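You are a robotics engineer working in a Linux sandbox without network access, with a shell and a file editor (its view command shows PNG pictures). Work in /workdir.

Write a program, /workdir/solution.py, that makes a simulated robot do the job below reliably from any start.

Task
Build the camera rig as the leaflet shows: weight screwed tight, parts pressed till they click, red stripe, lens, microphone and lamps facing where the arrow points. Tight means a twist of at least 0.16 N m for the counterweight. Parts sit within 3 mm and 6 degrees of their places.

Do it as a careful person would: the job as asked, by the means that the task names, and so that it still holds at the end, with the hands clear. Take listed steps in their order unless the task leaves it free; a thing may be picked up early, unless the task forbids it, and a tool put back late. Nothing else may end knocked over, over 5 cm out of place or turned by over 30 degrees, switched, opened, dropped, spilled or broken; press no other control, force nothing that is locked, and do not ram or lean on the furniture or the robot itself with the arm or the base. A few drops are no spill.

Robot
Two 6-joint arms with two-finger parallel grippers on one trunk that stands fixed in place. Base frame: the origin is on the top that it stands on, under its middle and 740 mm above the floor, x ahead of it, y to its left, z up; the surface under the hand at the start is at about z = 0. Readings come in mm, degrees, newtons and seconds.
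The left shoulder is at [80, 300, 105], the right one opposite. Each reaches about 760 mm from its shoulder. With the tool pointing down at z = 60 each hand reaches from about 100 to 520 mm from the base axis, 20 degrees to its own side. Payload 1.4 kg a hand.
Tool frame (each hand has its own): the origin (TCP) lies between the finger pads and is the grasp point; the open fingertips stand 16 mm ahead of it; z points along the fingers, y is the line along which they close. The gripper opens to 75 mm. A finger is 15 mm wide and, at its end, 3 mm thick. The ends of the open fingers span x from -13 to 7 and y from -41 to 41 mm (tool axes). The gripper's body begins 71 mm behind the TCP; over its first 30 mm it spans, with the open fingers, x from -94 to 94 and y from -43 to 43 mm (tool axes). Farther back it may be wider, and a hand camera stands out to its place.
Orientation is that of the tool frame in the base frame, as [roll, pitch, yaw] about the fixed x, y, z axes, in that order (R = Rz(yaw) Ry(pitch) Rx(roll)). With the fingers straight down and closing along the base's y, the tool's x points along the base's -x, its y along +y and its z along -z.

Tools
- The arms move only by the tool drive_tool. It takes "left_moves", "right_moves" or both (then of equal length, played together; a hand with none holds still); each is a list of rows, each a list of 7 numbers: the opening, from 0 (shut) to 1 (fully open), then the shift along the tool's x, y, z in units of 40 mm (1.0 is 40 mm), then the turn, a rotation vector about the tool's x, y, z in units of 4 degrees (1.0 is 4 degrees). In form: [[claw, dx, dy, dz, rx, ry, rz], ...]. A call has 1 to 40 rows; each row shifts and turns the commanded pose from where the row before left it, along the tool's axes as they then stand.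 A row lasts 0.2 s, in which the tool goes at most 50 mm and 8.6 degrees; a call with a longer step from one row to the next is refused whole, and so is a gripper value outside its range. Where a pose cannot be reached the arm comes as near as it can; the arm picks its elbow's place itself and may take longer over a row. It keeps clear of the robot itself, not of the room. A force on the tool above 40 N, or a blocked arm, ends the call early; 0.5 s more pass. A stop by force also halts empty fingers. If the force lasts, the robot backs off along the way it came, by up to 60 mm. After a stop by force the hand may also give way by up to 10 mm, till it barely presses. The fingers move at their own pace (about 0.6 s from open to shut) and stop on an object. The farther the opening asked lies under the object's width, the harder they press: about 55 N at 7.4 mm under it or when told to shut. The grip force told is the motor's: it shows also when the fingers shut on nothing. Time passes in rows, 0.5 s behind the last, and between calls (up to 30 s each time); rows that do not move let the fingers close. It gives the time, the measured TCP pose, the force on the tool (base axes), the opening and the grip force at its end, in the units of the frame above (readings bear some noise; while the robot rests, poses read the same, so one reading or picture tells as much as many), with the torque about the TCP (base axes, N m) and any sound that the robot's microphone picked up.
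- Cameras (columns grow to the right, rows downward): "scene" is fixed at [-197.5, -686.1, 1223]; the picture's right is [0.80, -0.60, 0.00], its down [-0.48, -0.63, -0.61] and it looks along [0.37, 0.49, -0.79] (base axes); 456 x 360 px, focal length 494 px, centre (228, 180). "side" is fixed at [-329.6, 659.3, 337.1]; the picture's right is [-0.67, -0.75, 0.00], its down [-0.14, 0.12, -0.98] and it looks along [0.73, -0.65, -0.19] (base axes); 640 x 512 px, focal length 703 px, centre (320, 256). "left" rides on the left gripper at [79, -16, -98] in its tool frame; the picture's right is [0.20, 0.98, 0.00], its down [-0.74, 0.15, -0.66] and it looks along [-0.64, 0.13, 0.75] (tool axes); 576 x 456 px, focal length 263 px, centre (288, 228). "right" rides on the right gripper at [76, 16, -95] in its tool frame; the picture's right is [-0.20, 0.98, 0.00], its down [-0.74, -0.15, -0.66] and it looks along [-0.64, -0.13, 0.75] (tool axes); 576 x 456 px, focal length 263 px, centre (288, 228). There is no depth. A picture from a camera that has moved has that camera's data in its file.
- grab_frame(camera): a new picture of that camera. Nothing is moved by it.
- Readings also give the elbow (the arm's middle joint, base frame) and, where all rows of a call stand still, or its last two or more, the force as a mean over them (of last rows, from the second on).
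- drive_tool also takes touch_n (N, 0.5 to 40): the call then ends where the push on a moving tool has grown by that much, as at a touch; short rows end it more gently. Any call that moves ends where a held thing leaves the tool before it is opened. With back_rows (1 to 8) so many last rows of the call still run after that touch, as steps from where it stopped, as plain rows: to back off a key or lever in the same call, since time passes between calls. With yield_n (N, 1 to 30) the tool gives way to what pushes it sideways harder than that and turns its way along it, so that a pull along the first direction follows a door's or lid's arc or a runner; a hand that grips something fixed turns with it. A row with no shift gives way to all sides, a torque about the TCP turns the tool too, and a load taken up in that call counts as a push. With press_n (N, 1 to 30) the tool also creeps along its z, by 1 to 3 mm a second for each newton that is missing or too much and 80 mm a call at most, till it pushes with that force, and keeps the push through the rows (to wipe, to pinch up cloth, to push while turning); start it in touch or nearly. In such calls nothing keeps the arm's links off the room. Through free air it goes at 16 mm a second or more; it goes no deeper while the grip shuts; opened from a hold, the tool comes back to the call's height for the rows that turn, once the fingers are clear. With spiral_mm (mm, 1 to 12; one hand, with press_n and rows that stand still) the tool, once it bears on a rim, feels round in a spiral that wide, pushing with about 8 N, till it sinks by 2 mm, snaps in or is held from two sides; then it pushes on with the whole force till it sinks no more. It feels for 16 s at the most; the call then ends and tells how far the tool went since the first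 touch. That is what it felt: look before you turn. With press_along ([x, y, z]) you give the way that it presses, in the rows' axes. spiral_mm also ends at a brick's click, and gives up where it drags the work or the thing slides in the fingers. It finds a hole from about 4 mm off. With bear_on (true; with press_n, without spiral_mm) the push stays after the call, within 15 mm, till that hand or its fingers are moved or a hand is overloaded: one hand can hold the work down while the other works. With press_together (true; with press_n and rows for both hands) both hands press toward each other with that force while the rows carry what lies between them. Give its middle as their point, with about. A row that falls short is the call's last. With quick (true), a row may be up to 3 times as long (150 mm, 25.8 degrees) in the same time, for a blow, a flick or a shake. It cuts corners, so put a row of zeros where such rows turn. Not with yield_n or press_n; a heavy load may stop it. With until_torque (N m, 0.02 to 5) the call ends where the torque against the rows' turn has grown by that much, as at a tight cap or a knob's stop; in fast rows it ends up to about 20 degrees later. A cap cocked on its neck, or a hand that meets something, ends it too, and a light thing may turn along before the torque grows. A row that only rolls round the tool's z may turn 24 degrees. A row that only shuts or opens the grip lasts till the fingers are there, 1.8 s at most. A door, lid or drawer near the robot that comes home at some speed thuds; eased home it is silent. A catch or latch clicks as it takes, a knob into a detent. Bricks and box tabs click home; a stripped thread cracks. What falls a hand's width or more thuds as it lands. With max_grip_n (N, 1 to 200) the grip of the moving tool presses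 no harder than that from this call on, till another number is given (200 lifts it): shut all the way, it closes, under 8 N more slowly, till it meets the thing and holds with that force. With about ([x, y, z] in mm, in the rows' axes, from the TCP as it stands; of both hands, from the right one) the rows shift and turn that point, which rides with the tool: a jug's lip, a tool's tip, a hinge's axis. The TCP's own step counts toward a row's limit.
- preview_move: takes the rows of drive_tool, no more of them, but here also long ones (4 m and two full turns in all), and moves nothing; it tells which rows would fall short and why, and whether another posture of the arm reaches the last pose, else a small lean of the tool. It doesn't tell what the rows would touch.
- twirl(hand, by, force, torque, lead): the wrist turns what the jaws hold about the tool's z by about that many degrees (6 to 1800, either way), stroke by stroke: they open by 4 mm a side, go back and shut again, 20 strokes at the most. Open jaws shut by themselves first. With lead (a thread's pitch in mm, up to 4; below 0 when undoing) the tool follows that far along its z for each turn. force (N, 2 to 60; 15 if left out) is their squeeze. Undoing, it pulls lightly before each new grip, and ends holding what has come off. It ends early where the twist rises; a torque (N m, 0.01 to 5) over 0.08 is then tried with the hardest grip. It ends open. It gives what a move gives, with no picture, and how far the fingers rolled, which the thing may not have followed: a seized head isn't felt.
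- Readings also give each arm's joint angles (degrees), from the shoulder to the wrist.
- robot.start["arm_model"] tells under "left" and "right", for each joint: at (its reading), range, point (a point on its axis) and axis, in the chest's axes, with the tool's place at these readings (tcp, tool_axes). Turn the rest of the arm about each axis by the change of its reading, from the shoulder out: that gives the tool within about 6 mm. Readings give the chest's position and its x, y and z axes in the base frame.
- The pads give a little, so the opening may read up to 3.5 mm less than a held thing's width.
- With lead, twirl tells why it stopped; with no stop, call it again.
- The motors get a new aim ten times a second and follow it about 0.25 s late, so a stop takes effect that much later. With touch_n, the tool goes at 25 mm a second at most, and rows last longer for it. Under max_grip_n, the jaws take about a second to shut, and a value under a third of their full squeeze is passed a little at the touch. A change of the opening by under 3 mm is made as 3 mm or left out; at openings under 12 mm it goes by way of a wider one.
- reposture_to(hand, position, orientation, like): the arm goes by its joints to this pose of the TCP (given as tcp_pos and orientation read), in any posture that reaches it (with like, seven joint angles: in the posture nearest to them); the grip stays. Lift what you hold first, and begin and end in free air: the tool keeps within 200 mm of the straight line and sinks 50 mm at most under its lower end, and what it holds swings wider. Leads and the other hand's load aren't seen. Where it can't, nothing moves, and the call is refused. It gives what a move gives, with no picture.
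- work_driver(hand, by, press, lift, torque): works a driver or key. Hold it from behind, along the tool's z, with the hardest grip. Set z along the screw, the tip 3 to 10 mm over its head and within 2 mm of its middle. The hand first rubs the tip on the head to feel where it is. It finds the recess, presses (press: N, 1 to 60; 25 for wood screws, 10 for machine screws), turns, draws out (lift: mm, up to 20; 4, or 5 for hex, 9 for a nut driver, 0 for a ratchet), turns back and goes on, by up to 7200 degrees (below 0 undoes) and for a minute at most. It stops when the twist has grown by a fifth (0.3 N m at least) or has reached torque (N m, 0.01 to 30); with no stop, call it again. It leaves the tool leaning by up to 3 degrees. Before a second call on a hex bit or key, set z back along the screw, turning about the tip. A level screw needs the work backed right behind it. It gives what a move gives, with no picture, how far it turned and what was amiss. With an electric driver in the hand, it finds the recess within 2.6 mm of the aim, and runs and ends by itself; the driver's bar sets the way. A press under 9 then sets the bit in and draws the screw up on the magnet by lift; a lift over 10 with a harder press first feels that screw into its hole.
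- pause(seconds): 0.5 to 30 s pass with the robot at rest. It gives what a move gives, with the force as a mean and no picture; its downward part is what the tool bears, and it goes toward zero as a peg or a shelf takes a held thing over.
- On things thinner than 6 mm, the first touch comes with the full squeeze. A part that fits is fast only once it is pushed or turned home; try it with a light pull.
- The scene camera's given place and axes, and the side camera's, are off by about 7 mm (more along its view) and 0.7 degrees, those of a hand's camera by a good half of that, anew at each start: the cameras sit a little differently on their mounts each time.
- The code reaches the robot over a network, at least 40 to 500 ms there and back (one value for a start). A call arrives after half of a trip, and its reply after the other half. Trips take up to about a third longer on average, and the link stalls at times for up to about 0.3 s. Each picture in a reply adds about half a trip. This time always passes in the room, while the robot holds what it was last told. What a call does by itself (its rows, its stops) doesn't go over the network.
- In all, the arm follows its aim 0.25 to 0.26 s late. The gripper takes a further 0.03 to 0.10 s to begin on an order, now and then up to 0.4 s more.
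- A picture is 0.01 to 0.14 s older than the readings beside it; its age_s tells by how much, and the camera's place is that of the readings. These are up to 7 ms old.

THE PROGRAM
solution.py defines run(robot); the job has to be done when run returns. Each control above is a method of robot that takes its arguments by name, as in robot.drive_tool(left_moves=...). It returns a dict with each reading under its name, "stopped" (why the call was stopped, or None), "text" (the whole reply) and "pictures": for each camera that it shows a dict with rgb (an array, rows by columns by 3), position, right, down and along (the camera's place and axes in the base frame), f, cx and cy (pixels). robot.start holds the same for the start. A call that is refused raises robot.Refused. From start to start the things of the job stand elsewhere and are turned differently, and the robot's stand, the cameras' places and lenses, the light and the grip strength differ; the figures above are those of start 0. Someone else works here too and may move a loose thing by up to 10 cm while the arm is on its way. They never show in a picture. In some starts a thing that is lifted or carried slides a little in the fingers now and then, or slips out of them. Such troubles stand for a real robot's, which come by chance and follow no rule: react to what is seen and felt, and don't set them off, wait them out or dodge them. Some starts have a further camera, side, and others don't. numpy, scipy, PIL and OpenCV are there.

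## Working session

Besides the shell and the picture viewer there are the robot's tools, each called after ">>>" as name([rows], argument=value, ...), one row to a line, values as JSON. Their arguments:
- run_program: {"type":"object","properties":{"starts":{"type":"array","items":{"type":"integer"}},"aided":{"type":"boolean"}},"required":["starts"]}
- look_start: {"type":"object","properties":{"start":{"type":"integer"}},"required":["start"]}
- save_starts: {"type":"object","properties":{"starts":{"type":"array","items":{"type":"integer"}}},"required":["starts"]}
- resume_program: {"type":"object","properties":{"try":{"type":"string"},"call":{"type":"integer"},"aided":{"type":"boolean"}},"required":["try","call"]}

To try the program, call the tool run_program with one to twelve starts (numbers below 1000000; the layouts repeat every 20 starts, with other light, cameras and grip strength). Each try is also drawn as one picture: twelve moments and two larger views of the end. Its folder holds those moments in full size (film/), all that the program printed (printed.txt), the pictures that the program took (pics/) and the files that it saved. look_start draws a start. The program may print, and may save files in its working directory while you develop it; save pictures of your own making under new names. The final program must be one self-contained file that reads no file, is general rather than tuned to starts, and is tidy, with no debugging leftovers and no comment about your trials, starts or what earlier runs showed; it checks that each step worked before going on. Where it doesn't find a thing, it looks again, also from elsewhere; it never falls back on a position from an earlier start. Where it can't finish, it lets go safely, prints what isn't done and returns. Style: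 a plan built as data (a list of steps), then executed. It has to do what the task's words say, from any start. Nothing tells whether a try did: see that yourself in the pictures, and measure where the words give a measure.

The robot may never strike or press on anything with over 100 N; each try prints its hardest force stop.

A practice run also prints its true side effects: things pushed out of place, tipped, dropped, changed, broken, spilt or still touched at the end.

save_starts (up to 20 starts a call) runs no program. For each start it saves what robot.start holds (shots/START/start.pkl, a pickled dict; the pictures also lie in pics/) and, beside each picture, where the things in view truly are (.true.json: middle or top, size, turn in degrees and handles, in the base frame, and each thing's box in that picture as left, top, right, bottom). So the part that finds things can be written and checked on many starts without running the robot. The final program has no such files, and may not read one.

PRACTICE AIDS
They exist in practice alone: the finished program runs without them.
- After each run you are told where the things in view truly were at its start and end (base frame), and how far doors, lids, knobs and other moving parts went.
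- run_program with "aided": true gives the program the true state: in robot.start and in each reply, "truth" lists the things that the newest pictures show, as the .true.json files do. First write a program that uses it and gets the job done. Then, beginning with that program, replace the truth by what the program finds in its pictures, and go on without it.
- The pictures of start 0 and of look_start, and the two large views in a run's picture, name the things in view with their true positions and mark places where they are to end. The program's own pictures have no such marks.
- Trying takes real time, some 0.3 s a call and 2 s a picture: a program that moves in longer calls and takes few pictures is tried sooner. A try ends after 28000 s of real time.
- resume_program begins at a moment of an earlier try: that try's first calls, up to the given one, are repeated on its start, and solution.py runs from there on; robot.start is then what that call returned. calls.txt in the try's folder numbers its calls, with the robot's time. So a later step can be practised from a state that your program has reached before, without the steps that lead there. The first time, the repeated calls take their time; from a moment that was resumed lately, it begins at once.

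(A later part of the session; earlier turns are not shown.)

>>> run_program(starts=[203,205,206,208,209,211,212,216,217,218], aided=true)

```text
start 203: the program ran to its end; ended at 1300 s after 542 calls; force stops 0; side effects: none; picture: runs/024_start203/film.png
truly, at the start (base frame, mm): rig foot middle [325.0, -51.0, 28.0], turned -84.0 degrees; lamp filter middle [273.0, -360.0, 49.0], turned -90.0 degrees; lamp filter middle [323.0, -360.0, 49.0], turned -90.0 degrees; counterweight middle [296.0, -246.0, 26.0], turned -95.0 degrees; column middle [268.0, 70.0, 65.0], turned -90.0 degrees; cross rail middle [453.0, 121.0, 24.0], turned -91.0 degrees; camera middle [217.0, 178.0, 47.0], turned 18.0 degrees; microphone middle [373.0, 268.0, 33.0], turned -136.0 degrees; video lamp middle [522.0, -306.0, 54.0], turned 38.0 degrees; video lamp middle [561.0, -383.0, 49.0], turned 155.0 degrees; filter stand middle [298.0, -360.0, 18.0], turned -90.0 degrees; towel tub middle [433.0, 475.0, 30.0], turned -90.0 degrees; blue tea towel middle [437.0, 477.0, 20.0], its own corners [[512.0, 385.0, 12.0], [474.0, 581.0, 5.0], [358.0, 575.0, 22.0], [354.0, 384.0, 44.0]], 25% lying open; camera rig leaflet middle [627.0, 169.0, 133.0], turned -91.0 degrees; prep board middle [353.0, -70.0, 5.0], turned -90.0 degrees; orange t-shirt middle [642.0, -225.0, 40.0], its own corners (two of the hem, then the upper outer ends) [[663.0, -174.0, 5.0], [659.0, -240.0, 6.0], [664.0, -309.0, 5.0], [600.0, -158.0, 5.0]], the middle of its top edge [650.0, -280.0, 46.0], 17% lying open
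truly, at the end (base frame, mm): rig foot middle [325.0, -51.0, 28.0], turned -84.0 degrees; lamp filter middle [290.0, 59.0, 222.0], turned -82.0 degrees; lamp filter middle [319.0, -167.0, 222.0], turned -83.0 degrees; counterweight middle [387.0, -45.0, 43.0], turned -44.0 degrees; column middle [311.0, -53.0, 82.0], turned -173.0 degrees; cross rail middle [311.0, -53.0, 141.0], turned -83.0 degrees; camera middle [292.0, -55.0, 180.0], turned -85.0 degrees; microphone middle [304.0, -54.0, 232.0], turned -84.0 degrees; video lamp middle [325.0, -167.0, 191.0], turned -83.0 degrees; video lamp middle [297.0, 61.0, 191.0], turned -82.0 degrees; filter stand middle [298.0, -360.0, 18.0], turned -90.0 degrees; green napkin middle [434.0, -578.0, 20.0], its own corners [[363.0, -666.0, 6.0], [509.0, -658.0, 6.0], [512.0, -522.0, 7.0], [354.0, -528.0, 5.0]], 27% lying open; blue tea towel middle [437.0, 477.0, 20.0], its own corners [[512.0, 385.0, 12.0], [474.0, 581.0, 5.0], [358.0, 575.0, 22.0], [354.0, 384.0, 44.0]], 25% lying open; towel tub middle [433.0, 475.0, 30.0], turned -90.0 degrees; napkin tub middle [433.0, -645.0, 30.0], turned -90.0 degrees; red napkin middle [433.0, -711.0, 20.0], its own corners [[355.0, -764.0, 23.0], [513.0, -770.0, 7.0], [512.0, -647.0, 5.0], [358.0, -648.0, 10.0]], 24% lying open
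calls 542 cpu 304 wall 1836

start 205: the program ran to its end; ended at 1483 s after 637 calls; force stops 0; side effects: none; picture: runs/024_start205/film.png
truly, at the start (base frame, mm): rig foot middle [319.0, 13.0, 28.0], turned -90.0 degrees; lamp filter middle [275.0, -277.0, 49.0], turned -90.0 degrees; lamp filter middle [325.0, -277.0, 49.0], turned -90.0 degrees; counterweight middle [190.0, -137.0, 22.0], turned 107.0 degrees; column middle [268.0, 153.0, 65.0], turned -90.0 degrees; cross rail middle [466.0, 13.0, 24.0], turned -90.0 degrees; camera middle [256.0, 241.0, 47.0], turned -42.0 degrees; microphone middle [418.0, 339.0, 33.0], turned -112.0 degrees; video lamp middle [430.0, -222.0, 58.0], turned -26.0 degrees; video lamp middle [484.0, -319.0, 58.0], turned -127.0 degrees; filter stand middle [300.0, -277.0, 18.0], turned -90.0 degrees; green napkin middle [434.0, -478.0, 20.0], its own corners [[363.0, -566.0, 6.0], [509.0, -558.0, 6.0], [512.0, -422.0, 7.0], [354.0, -428.0, 5.0]], 27% lying open; camera rig leaflet middle [623.0, 260.0, 133.0], turned -90.0 degrees; napkin tub middle [433.0, -545.0, 30.0], turned -90.0 degrees; towel tub middle [433.0, 575.0, 30.0], turned -90.0 degrees; blue tea towel middle [437.0, 577.0, 20.0], its own corners [[512.0, 485.0, 12.0], [474.0, 681.0, 5.0], [358.0, 675.0, 22.0], [354.0, 484.0, 44.0]], 25% lying open
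truly, at the end (base frame, mm): rig foot middle [319.0, 13.0, 28.0], turned -90.0 degrees; lamp filter middle [298.0, 127.0, 222.0], turned 90.0 degrees; lamp filter middle [300.0, -101.0, 223.0], turned -89.0 degrees; counterweight middle [381.0, 13.0, 43.0], turned -66.0 degrees; column middle [304.0, 13.0, 82.0], turned -91.0 degrees; cross rail middle [304.0, 13.0, 141.0], turned -89.0 degrees; camera middle [285.0, 13.0, 180.0], turned -90.0 degrees; microphone middle [297.0, 13.0, 232.0], turned -91.0 degrees; video lamp middle [304.0, 128.0, 191.0], turned -90.0 degrees; video lamp middle [306.0, -102.0, 191.0], turned -89.0 degrees; green napkin middle [434.0, -478.0, 20.0], its own corners [[363.0, -566.0, 6.0], [509.0, -558.0, 6.0], [512.0, -422.0, 7.0], [354.0, -428.0, 5.0]], 27% lying open; napkin tub middle [433.0, -545.0, 30.0], turned -90.0 degrees; filter stand middle [300.0, -277.0, 18.0], turned -90.0 degrees; towel tub middle [433.0, 575.0, 30.0], turned -90.0 degrees; blue tea towel middle [437.0, 577.0, 20.0], its own corners [[512.0, 485.0, 12.0], [474.0, 681.0, 5.0], [358.0, 675.0, 22.0], [354.0, 484.0, 44.0]], 25% lying open; red napkin middle [433.0, -611.0, 20.0], its own corners [[355.0, -664.0, 23.0], [513.0, -670.0, 7.0], [512.0, -547.0, 5.0], [358.0, -548.0, 10.0]], 24% lying open
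Setback: the column did not go over its peg.
Setback: the camera is not where it was.
Setback: the lamp slipped out of the fingers.
calls 637 cpu 328 wall 1971

start 206: the program ran to its end; ended at 1246 s after 524 calls; force stops 0; side effects: none; picture: runs/024_start206/film.png
truly, at the start (base frame, mm): rig foot middle [320.0, 70.0, 28.0], turned -90.0 degrees; lamp filter middle [275.0, -220.0, 49.0], turned -90.0 degrees; lamp filter middle [325.0, -220.0, 49.0], turned -90.0 degrees; counterweight middle [193.0, -94.0, 23.0], turned -29.0 degrees; column middle [270.0, 210.0, 65.0], turned -90.0 degrees; cross rail middle [456.0, 117.0, 24.0], turned -88.0 degrees; camera middle [269.0, 319.0, 47.0], turned -28.0 degrees; microphone middle [402.0, 322.0, 33.0], turned 180.0 degrees; video lamp middle [596.0, -272.0, 14.0], turned 84.0 degrees; video lamp middle [400.0, -261.0, 58.0], turned -128.0 degrees; filter stand middle [300.0, -220.0, 18.0], turned -90.0 degrees; green napkin middle [434.0, -428.0, 20.0], its own corners [[363.0, -516.0, 6.0], [509.0, -508.0, 6.0], [512.0, -372.0, 7.0], [354.0, -378.0, 5.0]], 27% lying open; camera rig leaflet middle [632.0, 304.0, 133.0], turned -89.0 degrees; napkin tub middle [433.0, -495.0, 30.0], turned -90.0 degrees; prep board middle [355.0, 71.0, 5.0], turned -90.0 degrees; red napkin middle [433.0, -561.0, 20.0], its own corners [[355.0, -614.0, 23.0], [513.0, -620.0, 7.0], [512.0, -497.0, 5.0], [358.0, -498.0, 10.0]], 24% lying open
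truly, at the end (base frame, mm): rig foot middle [320.0, 70.0, 28.0], turned -90.0 degrees; lamp filter middle [298.0, 185.0, 222.0], turned 90.0 degrees; lamp filter middle [299.0, -44.0, 222.0], turned -89.0 degrees; counterweight middle [382.0, 70.0, 43.0], turned -63.0 degrees; column middle [305.0, 70.0, 82.0], turned -90.0 degrees; cross rail middle [305.0, 70.0, 141.0], turned -89.0 degrees; camera middle [286.0, 70.0, 180.0], turned -90.0 degrees; microphone middle [298.0, 70.0, 232.0], turned -90.0 degrees; video lamp middle [304.0, 185.0, 191.0], turned -90.0 degrees; video lamp middle [306.0, -45.0, 191.0], turned -89.0 degrees; napkin tub middle [433.0, -495.0, 30.0], turned -90.0 degrees; red napkin middle [433.0, -561.0, 20.0], its own corners [[355.0, -614.0, 23.0], [513.0, -620.0, 7.0], [512.0, -497.0, 5.0], [358.0, -498.0, 10.0]], 24% lying open; green napkin middle [434.0, -428.0, 20.0], its own corners [[363.0, -516.0, 6.0], [509.0, -508.0, 6.0], [512.0, -372.0, 7.0], [354.0, -378.0, 5.0]], 27% lying open; towel tub middle [433.0, 625.0, 30.0], turned -90.0 degrees; blue tea towel middle [437.0, 627.0, 20.0], its own corners [[512.0, 535.0, 12.0], [474.0, 731.0, 5.0], [358.0, 725.0, 22.0], [354.0, 534.0, 44.0]], 25% lying open; filter stand middle [300.0, -220.0, 18.0], turned -90.0 degrees
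calls 524 cpu 242 wall 1650

start 208: the program ran to its end; ended at 2233 s after 831 calls; force stops 0; side effects: none; picture: runs/024_start208/film.png
truly, at the start (base frame, mm): rig foot middle [318.0, 130.0, 28.0], turned -90.0 degrees; lamp filter middle [273.0, -160.0, 49.0], turned -90.0 degrees; lamp filter middle [323.0, -160.0, 49.0], turned -90.0 degrees; counterweight middle [268.0, -20.0, 26.0], turned -90.0 degrees; column middle [268.0, 270.0, 65.0], turned -90.0 degrees; cross rail middle [455.0, 166.0, 24.0], turned 86.0 degrees; camera middle [256.0, 402.0, 47.0], turned 156.0 degrees; microphone middle [401.0, 408.0, 33.0], turned 56.0 degrees; video lamp middle [432.0, -120.0, 58.0], turned -111.0 degrees; video lamp middle [456.0, -232.0, 58.0], turned 65.0 degrees; green napkin middle [434.0, -378.0, 20.0], its own corners [[363.0, -466.0, 6.0], [509.0, -458.0, 6.0], [512.0, -322.0, 7.0], [354.0, -328.0, 5.0]], 27% lying open; napkin tub middle [433.0, -445.0, 30.0], turned -90.0 degrees; filter stand middle [298.0, -160.0, 18.0], turned -90.0 degrees; prep board middle [353.0, 130.0, 5.0], turned -90.0 degrees; camera rig leaflet middle [631.0, 365.0, 133.0], turned -91.0 degrees; red napkin middle [433.0, -511.0, 20.0], its own corners [[355.0, -564.0, 23.0], [513.0, -570.0, 7.0], [512.0, -447.0, 5.0], [358.0, -448.0, 10.0]], 24% lying open
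truly, at the end (base frame, mm): rig foot middle [318.0, 130.0, 28.0], turned -90.0 degrees; lamp filter middle [272.0, -160.0, 49.0], turned -90.0 degrees; lamp filter middle [319.0, -160.0, 49.0], turned -90.0 degrees; counterweight middle [380.0, 130.0, 43.0], turned -63.0 degrees; column middle [303.0, 130.0, 82.0], turned -91.0 degrees; cross rail middle [303.0, 130.0, 141.0], turned -90.0 degrees; camera middle [284.0, 130.0, 180.0], turned -89.0 degrees; microphone middle [296.0, 130.0, 232.0], turned -90.0 degrees; video lamp middle [305.0, 15.0, 191.0], turned -90.0 degrees; video lamp middle [155.0, 4.0, 14.0], turned -170.0 degrees; red napkin middle [434.0, -512.0, 20.0], its own corners [[356.0, -565.0, 22.0], [513.0, -571.0, 7.0], [513.0, -448.0, 5.0], [358.0, -449.0, 10.0]], 24% lying open; napkin tub middle [434.0, -446.0, 30.0], turned -90.0 degrees; green napkin middle [435.0, -379.0, 20.0], its own corners [[364.0, -467.0, 6.0], [509.0, -459.0, 6.0], [513.0, -323.0, 7.0], [354.0, -329.0, 5.0]], 27% lying open; towel tub middle [433.0, 675.0, 30.0], turned -90.0 degrees; blue tea towel middle [437.0, 677.0, 20.0], its own corners [[512.0, 585.0, 12.0], [474.0, 781.0, 5.0], [358.0, 775.0, 22.0], [354.0, 584.0, 44.0]], 25% lying open; filter stand middle [297.0, -160.0, 18.0], turned -90.0 degrees
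Setback: the rail slipped out of the fingers.
Setback: the lamp slipped out of the fingers.
Setback: the lamp is not where it was.
Setback: the fingers shut to 0.0 mm on the lamp.
Setback: the fingers shut to 0.0 mm on the lamp.
Setback: the fingers shut to 0.0 mm on the lamp.
Setback: the fingers shut to 0.0 mm on the lamp.
Setback: the fingers shut to 0.0 mm on the lamp.
Setback: the fingers shut to 0.0 mm on the lamp.
Not done: press the second lamp.
Not done: slide the first filter.
Not done: slide the second filter.
Not done: inspect the rig.
calls 831 cpu 454 wall 2380

start 209: the program ran to its end; ended at 1199 s after 534 calls; force stops 0; side effects: none; picture: runs/024_start209/film.png
truly, at the start (base frame, mm): rig foot middle [318.0, 30.0, 28.0], turned -90.0 degrees; lamp filter middle [273.0, -260.0, 49.0], turned -90.0 degrees; lamp filter middle [323.0, -260.0, 49.0], turned -90.0 degrees; counterweight middle [210.0, -127.0, 26.0], turned -79.0 degrees; column middle [268.0, 170.0, 65.0], turned -90.0 degrees; cross rail middle [400.0, -90.0, 24.0], turned 4.0 degrees; camera middle [274.0, 298.0, 47.0], turned -84.0 degrees; microphone middle [375.0, 285.0, 33.0], turned -139.0 degrees; video lamp middle [544.0, -349.0, 14.0], turned 29.0 degrees; video lamp middle [404.0, -252.0, 58.0], turned -177.0 degrees; filter stand middle [298.0, -260.0, 18.0], turned -90.0 degrees; green napkin middle [434.0, -478.0, 20.0], its own corners [[363.0, -566.0, 6.0], [509.0, -558.0, 6.0], [512.0, -422.0, 7.0], [354.0, -428.0, 5.0]], 27% lying open; camera rig leaflet middle [623.0, 260.0, 133.0], turned -90.0 degrees; napkin tub middle [433.0, -545.0, 30.0], turned -90.0 degrees; prep board middle [353.0, 30.0, 5.0], turned -90.0 degrees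; towel tub middle [433.0, 575.0, 30.0], turned -90.0 degrees
truly, at the end (base frame, mm): rig foot middle [318.0, 30.0, 28.0], turned -90.0 degrees; lamp filter middle [297.0, 144.0, 222.0], turned 90.0 degrees; lamp filter middle [298.0, -85.0, 222.0], turned -89.0 degrees; counterweight middle [380.0, 29.0, 43.0], turned -126.0 degrees; column middle [303.0, 30.0, 82.0], turned 180.0 degrees; cross rail middle [303.0, 30.0, 141.0], turned -90.0 degrees; camera middle [284.0, 29.0, 180.0], turned -90.0 degrees; microphone middle [296.0, 30.0, 232.0], turned -90.0 degrees; video lamp middle [303.0, 145.0, 191.0], turned -90.0 degrees; video lamp middle [305.0, -85.0, 191.0], turned -89.0 degrees; green napkin middle [434.0, -478.0, 20.0], its own corners [[363.0, -566.0, 6.0], [509.0, -558.0, 6.0], [512.0, -422.0, 7.0], [354.0, -428.0, 5.0]], 27% lying open; blue tea towel middle [437.0, 577.0, 20.0], its own corners [[512.0, 485.0, 12.0], [474.0, 681.0, 5.0], [358.0, 675.0, 22.0], [354.0, 484.0, 44.0]], 25% lying open; towel tub middle [433.0, 575.0, 30.0], turned -90.0 degrees; napkin tub middle [433.0, -545.0, 30.0], turned -90.0 degrees; red napkin middle [433.0, -611.0, 20.0], its own corners [[355.0, -664.0, 23.0], [513.0, -670.0, 7.0], [512.0, -547.0, 5.0], [358.0, -548.0, 10.0]], 24% lying open; filter stand middle [299.0, -260.0, 18.0], turned -90.0 degrees
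calls 534 cpu 275 wall 1721

start 211: the program ran to its end; ended at 1151 s after 545 calls; force stops 0; side effects: none; picture: runs/024_start211/film.png
truly, at the start (base frame, mm): rig foot middle [318.0, -70.0, 28.0], turned -90.0 degrees; lamp filter middle [273.0, -360.0, 49.0], turned -90.0 degrees; lamp filter middle [323.0, -360.0, 49.0], turned -90.0 degrees; counterweight middle [196.0, -205.0, 24.0], turned -164.0 degrees; column middle [268.0, 70.0, 65.0], turned -90.0 degrees; cross rail middle [465.0, -70.0, 24.0], turned -90.0 degrees; camera middle [213.0, 181.0, 47.0], turned 148.0 degrees; microphone middle [428.0, 257.0, 33.0], turned -68.0 degrees; video lamp middle [499.0, -371.0, 58.0], turned -97.0 degrees; video lamp middle [440.0, -329.0, 58.0], turned -92.0 degrees; filter stand middle [298.0, -360.0, 18.0], turned -90.0 degrees; towel tub middle [433.0, 475.0, 30.0], turned -90.0 degrees; blue tea towel middle [437.0, 477.0, 20.0], its own corners [[512.0, 385.0, 12.0], [474.0, 581.0, 5.0], [358.0, 575.0, 22.0], [354.0, 384.0, 44.0]], 25% lying open; prep board middle [353.0, -70.0, 5.0], turned -90.0 degrees; orange t-shirt middle [641.0, -225.0, 40.0], its own corners (two of the hem, then the upper outer ends) [[661.0, -175.0, 5.0], [657.0, -240.0, 6.0], [662.0, -310.0, 5.0], [600.0, -159.0, 5.0]], the middle of its top edge [649.0, -277.0, 52.0], 17% lying open; camera rig leaflet middle [629.0, 147.0, 133.0], turned -91.0 degrees
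truly, at the end (base frame, mm): rig foot middle [318.0, -70.0, 28.0], turned -90.0 degrees; lamp filter middle [297.0, 44.0, 222.0], turned 91.0 degrees; lamp filter middle [298.0, -185.0, 222.0], turned -89.0 degrees; counterweight middle [380.0, -69.0, 43.0], turned -2.0 degrees; column middle [303.0, -70.0, 82.0], turned -179.0 degrees; cross rail middle [303.0, -70.0, 141.0], turned -90.0 degrees; camera middle [284.0, -70.0, 180.0], turned -90.0 degrees; microphone middle [296.0, -70.0, 232.0], turned -89.0 degrees; video lamp middle [303.0, 45.0, 191.0], turned -89.0 degrees; video lamp middle [304.0, -185.0, 191.0], turned -89.0 degrees; filter stand middle [299.0, -360.0, 18.0], turned -90.0 degrees; blue tea towel middle [437.0, 477.0, 20.0], its own corners [[512.0, 385.0, 12.0], [474.0, 581.0, 5.0], [358.0, 575.0, 22.0], [354.0, 384.0, 44.0]], 25% lying open; towel tub middle [433.0, 475.0, 30.0], turned -90.0 degrees; green napkin middle [434.0, -578.0, 20.0], its own corners [[363.0, -666.0, 6.0], [509.0, -658.0, 6.0], [512.0, -522.0, 7.0], [354.0, -528.0, 5.0]], 27% lying open; napkin tub middle [433.0, -645.0, 30.0], turned -90.0 degrees; red napkin middle [433.0, -711.0, 20.0], its own corners [[355.0, -764.0, 23.0], [513.0, -770.0, 7.0], [512.0, -647.0, 5.0], [358.0, -648.0, 10.0]], 24% lying open
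calls 545 cpu 252 wall 1676

start 212: the program ran to its end; ended at 1244 s after 539 calls; force stops 0; side effects: none; picture: runs/024_start212/film.png
truly, at the start (base frame, mm): rig foot middle [318.0, -70.0, 28.0], turned -90.0 degrees; lamp filter middle [273.0, -360.0, 49.0], turned -90.0 degrees; lamp filter middle [323.0, -360.0, 49.0], turned -90.0 degrees; counterweight middle [252.0, -211.0, 26.0], turned -32.0 degrees; column middle [268.0, 70.0, 65.0], turned -90.0 degrees; cross rail middle [465.0, -70.0, 24.0], turned -90.0 degrees; camera middle [195.0, 196.0, 47.0], turned -98.0 degrees; microphone middle [393.0, 237.0, 33.0], turned -175.0 degrees; video lamp middle [488.0, -331.0, 58.0], turned 176.0 degrees; video lamp middle [602.0, -403.0, 14.0], turned -103.0 degrees; filter stand middle [298.0, -360.0, 18.0], turned -90.0 degrees; towel tub middle [433.0, 475.0, 30.0], turned -90.0 degrees; blue tea towel middle [437.0, 477.0, 20.0], its own corners [[512.0, 385.0, 12.0], [474.0, 581.0, 5.0], [358.0, 575.0, 22.0], [354.0, 384.0, 44.0]], 25% lying open; prep board middle [353.0, -70.0, 5.0], turned -90.0 degrees; camera rig leaflet middle [634.0, 164.0, 133.0], turned -91.0 degrees; orange t-shirt middle [641.0, -224.0, 40.0], its own corners (two of the hem, then the upper outer ends) [[662.0, -174.0, 5.0], [657.0, -239.0, 6.0], [662.0, -309.0, 5.0], [600.0, -157.0, 5.0]], the middle of its top edge [649.0, -279.0, 46.0], 17% lying open
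truly, at the end (base frame, mm): rig foot middle [318.0, -70.0, 28.0], turned -90.0 degrees; lamp filter middle [297.0, 45.0, 222.0], turned 92.0 degrees; lamp filter middle [298.0, -184.0, 222.0], turned -89.0 degrees; counterweight middle [380.0, -69.0, 43.0], turned -86.0 degrees; column middle [303.0, -70.0, 82.0], turned -179.0 degrees; cross rail middle [303.0, -70.0, 141.0], turned -90.0 degrees; camera middle [284.0, -70.0, 180.0], turned -89.0 degrees; microphone middle [296.0, -70.0, 232.0], turned -88.0 degrees; video lamp middle [304.0, -185.0, 191.0], turned -89.0 degrees; video lamp middle [304.0, 46.0, 191.0], turned -88.0 degrees; filter stand middle [298.0, -360.0, 18.0], turned -90.0 degrees; blue tea towel middle [437.0, 477.0, 20.0], its own corners [[512.0, 385.0, 12.0], [474.0, 581.0, 5.0], [358.0, 575.0, 22.0], [354.0, 384.0, 44.0]], 25% lying open; towel tub middle [433.0, 475.0, 30.0], turned -90.0 degrees; green napkin middle [434.0, -578.0, 20.0], its own corners [[363.0, -666.0, 6.0], [509.0, -658.0, 6.0], [512.0, -522.0, 7.0], [354.0, -528.0, 5.0]], 27% lying open; napkin tub middle [433.0, -645.0, 30.0], turned -90.0 degrees; red napkin middle [433.0, -711.0, 20.0], its own corners [[355.0, -764.0, 23.0], [513.0, -770.0, 7.0], [512.0, -647.0, 5.0], [358.0, -648.0, 10.0]], 24% lying open
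calls 539 cpu 268 wall 1768

start 216: the program ran to its end; ended at 1076 s after 505 calls; force stops 0; side effects: none; picture: runs/024_start216/film.png
truly, at the start (base frame, mm): rig foot middle [318.0, -170.0, 28.0], turned -90.0 degrees; lamp filter middle [273.0, -460.0, 49.0], turned -90.0 degrees; lamp filter middle [323.0, -460.0, 49.0], turned -90.0 degrees; counterweight middle [278.0, -325.0, 26.0], turned -172.0 degrees; column middle [268.0, -30.0, 65.0], turned -90.0 degrees; cross rail middle [453.0, -122.0, 24.0], turned 91.0 degrees; camera middle [219.0, 66.0, 47.0], turned -160.0 degrees; microphone middle [337.0, 48.0, 33.0], turned -161.0 degrees; video lamp middle [403.0, -538.0, 58.0], turned -154.0 degrees; video lamp middle [530.0, -445.0, 48.0], turned 95.0 degrees; blue tea towel middle [437.0, 377.0, 20.0], its own corners [[512.0, 285.0, 12.0], [474.0, 481.0, 5.0], [358.0, 475.0, 22.0], [354.0, 284.0, 44.0]], 25% lying open; towel tub middle [433.0, 375.0, 30.0], turned -90.0 degrees; filter stand middle [298.0, -460.0, 18.0], turned -90.0 degrees; green napkin middle [434.0, -678.0, 20.0], its own corners [[363.0, -766.0, 6.0], [509.0, -758.0, 6.0], [512.0, -622.0, 7.0], [354.0, -628.0, 5.0]], 27% lying open; camera rig leaflet middle [637.0, 57.0, 133.0], turned -90.0 degrees; napkin tub middle [433.0, -745.0, 30.0], turned -90.0 degrees
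truly, at the end (base frame, mm): rig foot middle [318.0, -170.0, 28.0], turned -90.0 degrees; lamp filter middle [298.0, -285.0, 223.0], turned -90.0 degrees; lamp filter middle [298.0, -55.0, 222.0], turned -91.0 degrees; counterweight middle [380.0, -170.0, 43.0], turned 41.0 degrees; column middle [303.0, -170.0, 82.0], turned -179.0 degrees; cross rail middle [303.0, -170.0, 141.0], turned -90.0 degrees; camera middle [284.0, -170.0, 180.0], turned -90.0 degrees; microphone middle [296.0, -170.0, 232.0], turned -90.0 degrees; video lamp middle [304.0, -285.0, 191.0], turned -90.0 degrees; video lamp middle [304.0, -55.0, 191.0], turned -91.0 degrees; filter stand middle [299.0, -460.0, 18.0], turned -90.0 degrees; blue tea towel middle [437.0, 377.0, 20.0], its own corners [[512.0, 285.0, 12.0], [474.0, 481.0, 5.0], [358.0, 475.0, 22.0], [354.0, 284.0, 44.0]], 25% lying open; towel tub middle [433.0, 375.0, 30.0], turned -90.0 degrees; green napkin middle [434.0, -678.0, 20.0], its own corners [[363.0, -766.0, 6.0], [509.0, -758.0, 6.0], [512.0, -622.0, 7.0], [354.0, -628.0, 5.0]], 27% lying open; napkin tub middle [433.0, -745.0, 30.0], turned -90.0 degrees; prep board middle [353.0, -170.0, 5.0], turned -90.0 degrees
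calls 505 cpu 207 wall 1501

start 217: the program ran to its end; ended at 1262 s after 572 calls; force stops 0; side effects: none; picture: runs/024_start217/film.png
truly, at the start (base frame, mm): rig foot middle [318.0, 30.0, 28.0], turned -90.0 degrees; lamp filter middle [273.0, -260.0, 49.0], turned -90.0 degrees; lamp filter middle [323.0, -260.0, 49.0], turned -90.0 degrees; counterweight middle [305.0, -134.0, 26.0], turned 109.0 degrees; column middle [268.0, 170.0, 65.0], turned -90.0 degrees; cross rail middle [465.0, 30.0, 24.0], turned -90.0 degrees; camera middle [262.0, 237.0, 47.0], turned 2.0 degrees; microphone middle [400.0, 343.0, 33.0], turned -27.0 degrees; video lamp middle [473.0, -199.0, 58.0], turned 40.0 degrees; video lamp middle [495.0, -281.0, 58.0], turned 55.0 degrees; filter stand middle [298.0, -260.0, 18.0], turned -90.0 degrees; green napkin middle [434.0, -478.0, 20.0], its own corners [[363.0, -566.0, 6.0], [509.0, -558.0, 6.0], [512.0, -422.0, 7.0], [354.0, -428.0, 5.0]], 27% lying open; camera rig leaflet middle [623.0, 260.0, 133.0], turned -90.0 degrees; napkin tub middle [433.0, -545.0, 30.0], turned -90.0 degrees; prep board middle [353.0, 30.0, 5.0], turned -90.0 degrees; towel tub middle [433.0, 575.0, 30.0], turned -90.0 degrees
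truly, at the end (base frame, mm): rig foot middle [318.0, 30.0, 28.0], turned -90.0 degrees; lamp filter middle [298.0, 144.0, 223.0], turned -91.0 degrees; lamp filter middle [299.0, -84.0, 223.0], turned -90.0 degrees; counterweight middle [380.0, 30.0, 43.0], turned 117.0 degrees; column middle [303.0, 30.0, 82.0], turned -90.0 degrees; cross rail middle [303.0, 30.0, 141.0], turned -90.0 degrees; camera middle [284.0, 30.0, 180.0], turned -90.0 degrees; microphone middle [296.0, 30.0, 232.0], turned -89.0 degrees; video lamp middle [305.0, -85.0, 191.0], turned -90.0 degrees; video lamp middle [303.0, 145.0, 192.0], turned -91.0 degrees; green napkin middle [434.0, -478.0, 20.0], its own corners [[363.0, -566.0, 6.0], [509.0, -558.0, 6.0], [512.0, -422.0, 7.0], [354.0, -428.0, 5.0]], 27% lying open; napkin tub middle [433.0, -545.0, 30.0], turned -90.0 degrees; red napkin middle [433.0, -611.0, 20.0], its own corners [[355.0, -664.0, 23.0], [513.0, -670.0, 7.0], [512.0, -547.0, 5.0], [358.0, -548.0, 10.0]], 24% lying open; towel tub middle [433.0, 575.0, 30.0], turned -90.0 degrees; blue tea towel middle [437.0, 577.0, 20.0], its own corners [[512.0, 485.0, 12.0], [474.0, 681.0, 5.0], [358.0, 675.0, 22.0], [354.0, 484.0, 44.0]], 25% lying open; filter stand middle [298.0, -260.0, 18.0], turned -90.0 degrees
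Setback: the microphone is not where it was.
calls 572 cpu 275 wall 1758

start 218: the program ran to its end; ended at 1191 s after 540 calls; force stops 0; side effects: none; picture: runs/024_start218/film.png
truly, at the start (base frame, mm): rig foot middle [325.0, -168.0, 28.0], turned -90.0 degrees; lamp filter middle [279.0, -457.0, 49.0], turned -90.0 degrees; lamp filter middle [329.0, -458.0, 49.0], turned -90.0 degrees; counterweight middle [242.0, -311.0, 26.0], turned 28.0 degrees; column middle [275.0, -27.0, 65.0], turned -90.0 degrees; cross rail middle [472.0, -168.0, 24.0], turned -90.0 degrees; camera middle [220.0, 67.0, 47.0], turned -14.0 degrees; microphone middle [344.0, 87.0, 33.0], turned -117.0 degrees; video lamp middle [396.0, -516.0, 58.0], turned 75.0 degrees; video lamp middle [596.0, -511.0, 35.0], turned -59.0 degrees; blue tea towel middle [437.0, 377.0, 20.0], its own corners [[512.0, 285.0, 12.0], [474.0, 481.0, 5.0], [358.0, 475.0, 22.0], [354.0, 284.0, 44.0]], 25% lying open; towel tub middle [433.0, 375.0, 30.0], turned -90.0 degrees; filter stand middle [304.0, -458.0, 18.0], turned -90.0 degrees; green napkin middle [434.0, -678.0, 20.0], its own corners [[363.0, -766.0, 6.0], [509.0, -758.0, 6.0], [512.0, -622.0, 7.0], [354.0, -628.0, 5.0]], 27% lying open; camera rig leaflet middle [632.0, 55.0, 133.0], turned -90.0 degrees; napkin tub middle [433.0, -745.0, 30.0], turned -90.0 degrees
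truly, at the end (base frame, mm): rig foot middle [325.0, -168.0, 28.0], turned -90.0 degrees; lamp filter middle [303.0, -282.0, 222.0], turned -91.0 degrees; lamp filter middle [306.0, -52.0, 222.0], turned -90.0 degrees; counterweight middle [387.0, -168.0, 43.0], turned -22.0 degrees; column middle [310.0, -168.0, 82.0], turned -178.0 degrees; cross rail middle [310.0, -168.0, 141.0], turned -91.0 degrees; camera middle [291.0, -167.0, 180.0], turned -91.0 degrees; microphone middle [303.0, -168.0, 232.0], turned -91.0 degrees; video lamp middle [309.0, -283.0, 191.0], turned -91.0 degrees; video lamp middle [312.0, -53.0, 191.0], turned -90.0 degrees; filter stand middle [304.0, -458.0, 18.0], turned -90.0 degrees; blue tea towel middle [437.0, 377.0, 20.0], its own corners [[512.0, 285.0, 12.0], [474.0, 481.0, 5.0], [358.0, 475.0, 22.0], [354.0, 284.0, 44.0]], 25% lying open; towel tub middle [433.0, 375.0, 30.0], turned -90.0 degrees; green napkin middle [434.0, -678.0, 20.0], its own corners [[363.0, -766.0, 6.0], [509.0, -758.0, 6.0], [512.0, -622.0, 7.0], [354.0, -628.0, 5.0]], 27% lying open; napkin tub middle [433.0, -745.0, 30.0], turned -90.0 degrees; red napkin middle [433.0, -811.0, 20.0], its own corners [[355.0, -864.0, 23.0], [513.0, -870.0, 7.0], [512.0, -747.0, 5.0], [358.0, -748.0, 10.0]], 24% lying open
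Setback: the camera did not go over its peg.
calls 540 cpu 249 wall 1683
```

```bash
cd /workdir; ls; ls runs | tail -30; grep -n "SETBACK\|RECOVER\|^WORLD\|LEG take lamp\|CHECK lamp" runs/024_start208/trace.txt | cut -c1-220 | tail -80
```

```text
ba.py
both.sh
build.sh
build0.sh
cal.py
crop.py
devlib.py
dims.py
e1.py
e2.py
e3.py
e4.py
e5.py
e6.py
e7.py
e8.py
ed.py
fake.py
kin.py
lib0.py
lib1.py
load.py
mont.py
o1.txt
o1_prev.txt
o2.txt
o3.txt
pics
rec.py
rp.py
runs
sets.sh
shots
solution.py
src
src_v1
src_v2
src_v3
src_v4
src_v5
src_v6
src_v7
src_v8
start0
t1.py
t10.py
t11.py
t12.py
t13.py
t14.py
t15.py
t16.py
t17.py
t18.py
t19.py
t2.py
t20.py
t21.py
t22.py
t23.py
t24.py
t25.py
t26.py
t27.py
t28.py
t29.py
t3.py
t30.py
t31.py
t32.py
t33.py
t34.py
t35.py
t36.py
t37.py
t38.py
t39.py
t4.py
t40.py
t41.py
t42.py
t43.py
t44.py
t45.py
t46.py
t47.py
t48.py
t49.py
t5.py
t50.py
t51.py
t52.py
t53.py
t54.py
t56.py
t57.py
t58.py
t59.py
t6.py
t60.py
t61.py
t62.py
t63.py
t64.py
t65.py
t66.py
t67.py
t68.py
t69.py
t7.py
t70.py
t71.py
t72.py
t73.py
t74.py
t75.py
t76.py
t77.py
t78.py
t79.py
t8.py
t80.py
t81.py
t82.py
t83.py
t84.py
t85.py
t86.py
t87.py
t88.py
t9.py
tr.sh
truthworld.py
v
vtools.py
x1.py
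x2.py
x3.py
x4.py
x5.py
x6.py
x7.py
x8.py
x9.py
021_start152
021_start158
021_start162
021_start163
021_start165
021_start166
021_start168
021_start169
021_start171
022_start158
023_start180
023_start181
023_start182
023_start184
023_start187
023_start190
023_start193
023_start194
023_start195
023_start199
024_start203
024_start205
024_start206
024_start208
024_start209
024_start211
024_start212
024_start216
024_start217
024_start218
24:WORLD foot[318, 129, 27, 0, 0, -90] boar[353, 129, 5, 0, 0, 90] stan[297, -163, 18, 0, 0, -90] filt[272, -163, 49, 0, 0, -90] filt[322, -163, 49, 0, 0, -90] leaf[619, 371, 133, 0, 0, -91] laun[653, -21, 36, 0, 0, -90]
212:SETBACK #175 Setback('the rail slipped out of the fingers')
213:RECOVER #175 ['rail']
256:WORLD foot[318, 129, 27, 0, 0, -90] boar[353, 129, 5, 0, 0, 90] stan[298, -162, 18, 0, 0, -90] filt[273, -162, 49, 0, 0, -90] filt[323, -162, 49, 0, 0, -90] leaf[619, 371, 133, 0, 0, -91] laun[653, -21, 36, 0, 0, -90
505: LEG take lamp right grip 0 tilt 45 cost 2.5 last #370
510:     CHECK lamp moved [0.0, 0.0, 0.0, 0.0, -0.0, 0.0] est [432.4, -121.7, 58.1, -0.0, -0.0, -111.0] true [432.0, -120.0, 58.0] y -111.0 t 0
518:     CHECK lamp moved [-0.8, -0.4, -0.0, -0.2, 0.3, 0.3] est [432.4, -121.7, 81.2, -0.4, 0.1, -110.8] true [432.0, -120.0, 81.0] y -111.0 t 0
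527:     CHECK lamp moved [0.3, 0.0, 0.5, 0.1, -0.3, 0.0] est [304.8, 12.0, 227.7, 0.1, -0.9, -90.1] true [304.0, 14.0, 227.0] y -90.0 t 1
533:     CHECK lamp moved [-0.1, -0.0, 0.0, 0.1, -0.1, 0.0] est [304.1, 14.5, 206.6, -0.6, -0.4, -89.4] true [304.0, 16.0, 206.0] y -90.0 t 1
542:     CHECK lamp moved [1.3, -0.5, 0.0, -0.2, -0.6, -0.1] est [305.1, 15.3, 195.1, -1.1, -2.6, -89.7] true [305.0, 17.0, 195.0] y -90.0 t 3
561: LEG take lamp right grip 0 tilt 15 cost 12.6  #404
566:     CHECK lamp moved [-0.0, 0.0, -0.0, 0.0, -0.0, 0.1] est [456.4, -234.1, 58.1, -0.0, 0.0, 64.6] true [456.0, -232.0, 58.0] y 65.0 t 0
573:     CHECK lamp moved [3.7, 0.6, -5.1, 0.3, -2.2, 0.1] est [458.2, -233.2, 76.9, 0.5, -2.1, 64.7] true [458.0, -231.0, 77.0] y 65.0 t 2
576:SETBACK #413 Setback('the lamp slipped out of the fingers')
577:RECOVER #413 ['lamp']
623:WORLD foot[319, 129, 27, 0, 0, -90] boar[353, 130, 5, 0, 0, 90] stan[298, -162, 18, 0, 0, -90] filt[273, -161, 49, 0, 0, -90] filt[323, -162, 49, 0, 0, -90] leaf[619, 371, 133, 0, 0, -91] laun[653, -21, 36, 0, 0, -90
626: LEG take lamp right grip 1 tilt 75 cost 19.8  #456
630:     CHECK lamp moved [-0.2, 0.8, 0.6, -0.0, -0.2, 0.9] est [347.3, -265.0, 24.6, 98.6, 8.1, -84.3] true [347.0, -263.0, 24.0] y -84.0 t 99
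638:     CHECK lamp moved [-0.1, -4.0, 0.4, -5.9, 0.0, 0.5] est [346.7, -265.5, 49.8, 92.2, -0.7, -88.1] true [347.0, -262.0, 49.0] y -88.0 t 92
643:     CHECK lamp moved [-0.0, 0.1, 0.1, 0.1, -0.0, 0.1] est [145.0, -121.9, 39.6, 90.1, 0.3, -107.3] true [145.0, -120.0, 40.0] y -107.0 t 90
651:     CHECK lamp moved [1.0, 0.0, 0.5, 0.0, 0.3, 0.0] est [144.7, -123.2, 13.8, 90.0, -0.0, -107.1] true [145.0, -122.0, 14.0] y -107.0 t 92
652: LEG take lamp left grip 3 tilt 60 cost 22.4  #472
657:     CHECK lamp moved [-0.0, 0.0, 0.0, -0.0, 0.0, 0.0] est [144.6, -123.2, 13.8, 90.0, -0.0, -107.1] true [98.0, -63.0, 14.0] y -92.0 t 92
658:SETBACK #475 Setback('the lamp is not where it was')
659:RECOVER #475 ['lamp']
705:WORLD foot[319, 129, 27, 0, 0, -90] boar[353, 130, 5, 0, 0, 90] stan[298, -162, 18, 0, 0, -90] filt[273, -161, 49, 0, 0, -90] filt[323, -162, 49, 0, 0, -90] leaf[619, 371, 133, 0, 0, -91] laun[653, -21, 36, 0, 0, -90
708: LEG take lamp left grip 1 tilt 90 cost 17.7  #519
713:     CHECK lamp moved [-0.0, -0.5, 0.5, -0.5, -0.0, 0.2] est [97.2, -64.7, 14.1, 91.1, -0.2, -92.3] true [98.0, -63.0, 14.0] y -92.0 t 92
722:     CHECK lamp moved [-0.1, 0.5, -0.6, 0.5, 0.2, -0.2] est [97.7, -65.8, 36.6, 91.5, 0.0, -92.0] true [98.0, -64.0, 36.0] y -92.0 t 92
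727:     CHECK lamp moved [-0.0, -0.3, -0.1, -0.2, 0.1, 0.0] est [158.0, 1.4, 39.8, 90.2, 0.0, -169.2] true [158.0, 2.0, 40.0] y -169.0 t 90
735:     CHECK lamp moved [0.6, 0.0, 1.2, 0.0, 0.0, 0.0] est [155.4, 3.5, 13.8, 90.0, -0.0, -169.7] true [155.0, 4.0, 14.0] y -170.0 t 92
736: LEG take lamp left grip 3 tilt 45 cost 21.5  #537
740:     CHECK lamp moved [0.2, 0.0, -0.5, 0.0, 0.1, 0.0] est [155.2, 3.0, 13.8, 90.0, -0.0, -169.7] true [155.0, 4.0, 14.0] y -170.0 t 92
752:SETBACK #550 Setback('the fingers shut to 0.0 mm on the lamp')
753:RECOVER #550 ['lamp']
796:WORLD foot[319, 129, 27, 0, 0, -90] boar[353, 129, 5, 0, 0, 90] stan[298, -162, 18, 0, 0, -90] filt[273, -161, 49, 0, 0, -90] filt[323, -162, 49, 0, 0, -90] leaf[619, 371, 133, 0, 0, -91] laun[653, -21, 36, 0, 0, -90
799: LEG take lamp left grip 3 tilt 45 cost 24.1  #591
804:     CHECK lamp moved [0.0, 0.0, 0.5, 0.4, 0.2, 0.1] est [154.9, 3.1, 13.8, 92.0, 0.0, -169.7] true [155.0, 4.0, 14.0] y -170.0 t 92
816:SETBACK #605 Setback('the fingers shut to 0.0 mm on the lamp')
817:RECOVER #605 ['lamp']
857:WORLD foot[319, 129, 27, 0, 0, -90] boar[354, 129, 5, 0, 0, 90] stan[298, -162, 18, 0, 0, -90] filt[273, -162, 49, 0, 0, -90] filt[323, -162, 49, 0, 0, -90] leaf[619, 371, 133, 0, 0, -91] laun[653, -21, 36, 0, 0, -90
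860: LEG take lamp left grip 3 tilt 45 cost 26.7  #644
865:     CHECK lamp moved [-0.1, 0.7, 0.3, 0.4, 0.2, 0.4] est [154.8, 3.2, 13.8, 92.0, -0.0, -169.7] true [155.0, 4.0, 14.0] y -170.0 t 92
879:SETBACK #660 Setback('the fingers shut to 0.0 mm on the lamp')
880:RECOVER #660 ['lamp']
921:WORLD foot[319, 129, 27, 0, 0, -90] boar[354, 129, 5, 0, 0, 90] stan[298, -162, 18, 0, 0, -90] filt[273, -162, 49, 0, 0, -90] filt[323, -162, 49, 0, 0, -90] leaf[619, 371, 133, 0, 0, -91] laun[653, -21, 36, 0, 0, -90
924: LEG take lamp left grip 3 tilt 45 cost 29.2  #699
929:     CHECK lamp moved [0.3, 0.1, 0.2, 0.2, 0.1, -0.1] est [154.5, 3.1, 13.9, 91.9, -0.1, -169.8] true [155.0, 4.0, 14.0] y -170.0 t 92
943:SETBACK #715 Setback('the fingers shut to 0.0 mm on the lamp')
944:RECOVER #715 ['lamp']
991:WORLD foot[319, 129, 27, 0, 0, -90] boar[354, 129, 6, 0, 0, 90] stan[298, -162, 18, 0, 0, -90] filt[273, -162, 49, 0, 0, -90] filt[323, -162, 49, 0, 0, -90] leaf[619, 371, 133, 0, 0, -91] laun[653, -21, 36, 0, 0, -90
994: LEG take lamp left grip 3 tilt 45 cost 31.7  #759
998:     CHECK lamp moved [0.6, 0.1, 0.1, 0.1, 0.2, 0.0] est [154.7, 3.1, 13.9, 92.0, -0.0, -169.7] true [155.0, 4.0, 14.0] y -170.0 t 92
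1012:SETBACK #774 Setback('the fingers shut to 0.0 mm on the lamp')
1013:RECOVER #774 ['lamp']
1055:WORLD foot[319, 129, 27, 0, 0, -90] boar[354, 129, 6, 0, 0, 90] stan[298, -162, 18, 0, 0, -90] filt[273, -161, 49, 0, 0, -90] filt[323, -162, 49, 0, 0, -90] leaf[619, 371, 133, 0, 0, -91] laun[653, -21, 36, 0, 0, -9
1058: LEG take lamp left grip 3 tilt 45 cost 34.1  #815
1063:     CHECK lamp moved [0.2, 0.1, 0.4, 0.1, 0.2, 0.1] est [154.8, 3.3, 13.9, 91.9, -0.1, -169.7] true [155.0, 4.0, 14.0] y -170.0 t 92
1075:SETBACK #829 Setback('the fingers shut to 0.0 mm on the lamp')
```

```bash
cd /workdir; cat runs/024_start208/printed.txt | cut -c1-220 | tail -60; wc -l src/*.py
```

```text
Setback: the rail slipped out of the fingers.
Setback: the lamp slipped out of the fingers.
Setback: the lamp is not where it was.
Setback: the fingers shut to 0.0 mm on the lamp.
Setback: the fingers shut to 0.0 mm on the lamp.
Setback: the fingers shut to 0.0 mm on the lamp.
Setback: the fingers shut to 0.0 mm on the lamp.
Setback: the fingers shut to 0.0 mm on the lamp.
Setback: the fingers shut to 0.0 mm on the lamp.
Not done: press the second lamp.
Not done: slide the first filter.
Not done: slide the second filter.
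Not done: inspect the rig.
calls 831 cpu 454 wall 2380
   140 src/a_geometry.py
   171 src/b_shapes.py
   151 src/c_parts.py
   199 src/d_vision.py
   224 src/e_arm.py
   226 src/f_world.py
   326 src/g_search.py
   212 src/h_planning.py
   151 src/i_motion.py
   211 src/j_eyes.py
   211 src/k_legs.py
   537 src/l_job.py
  2759 total
```

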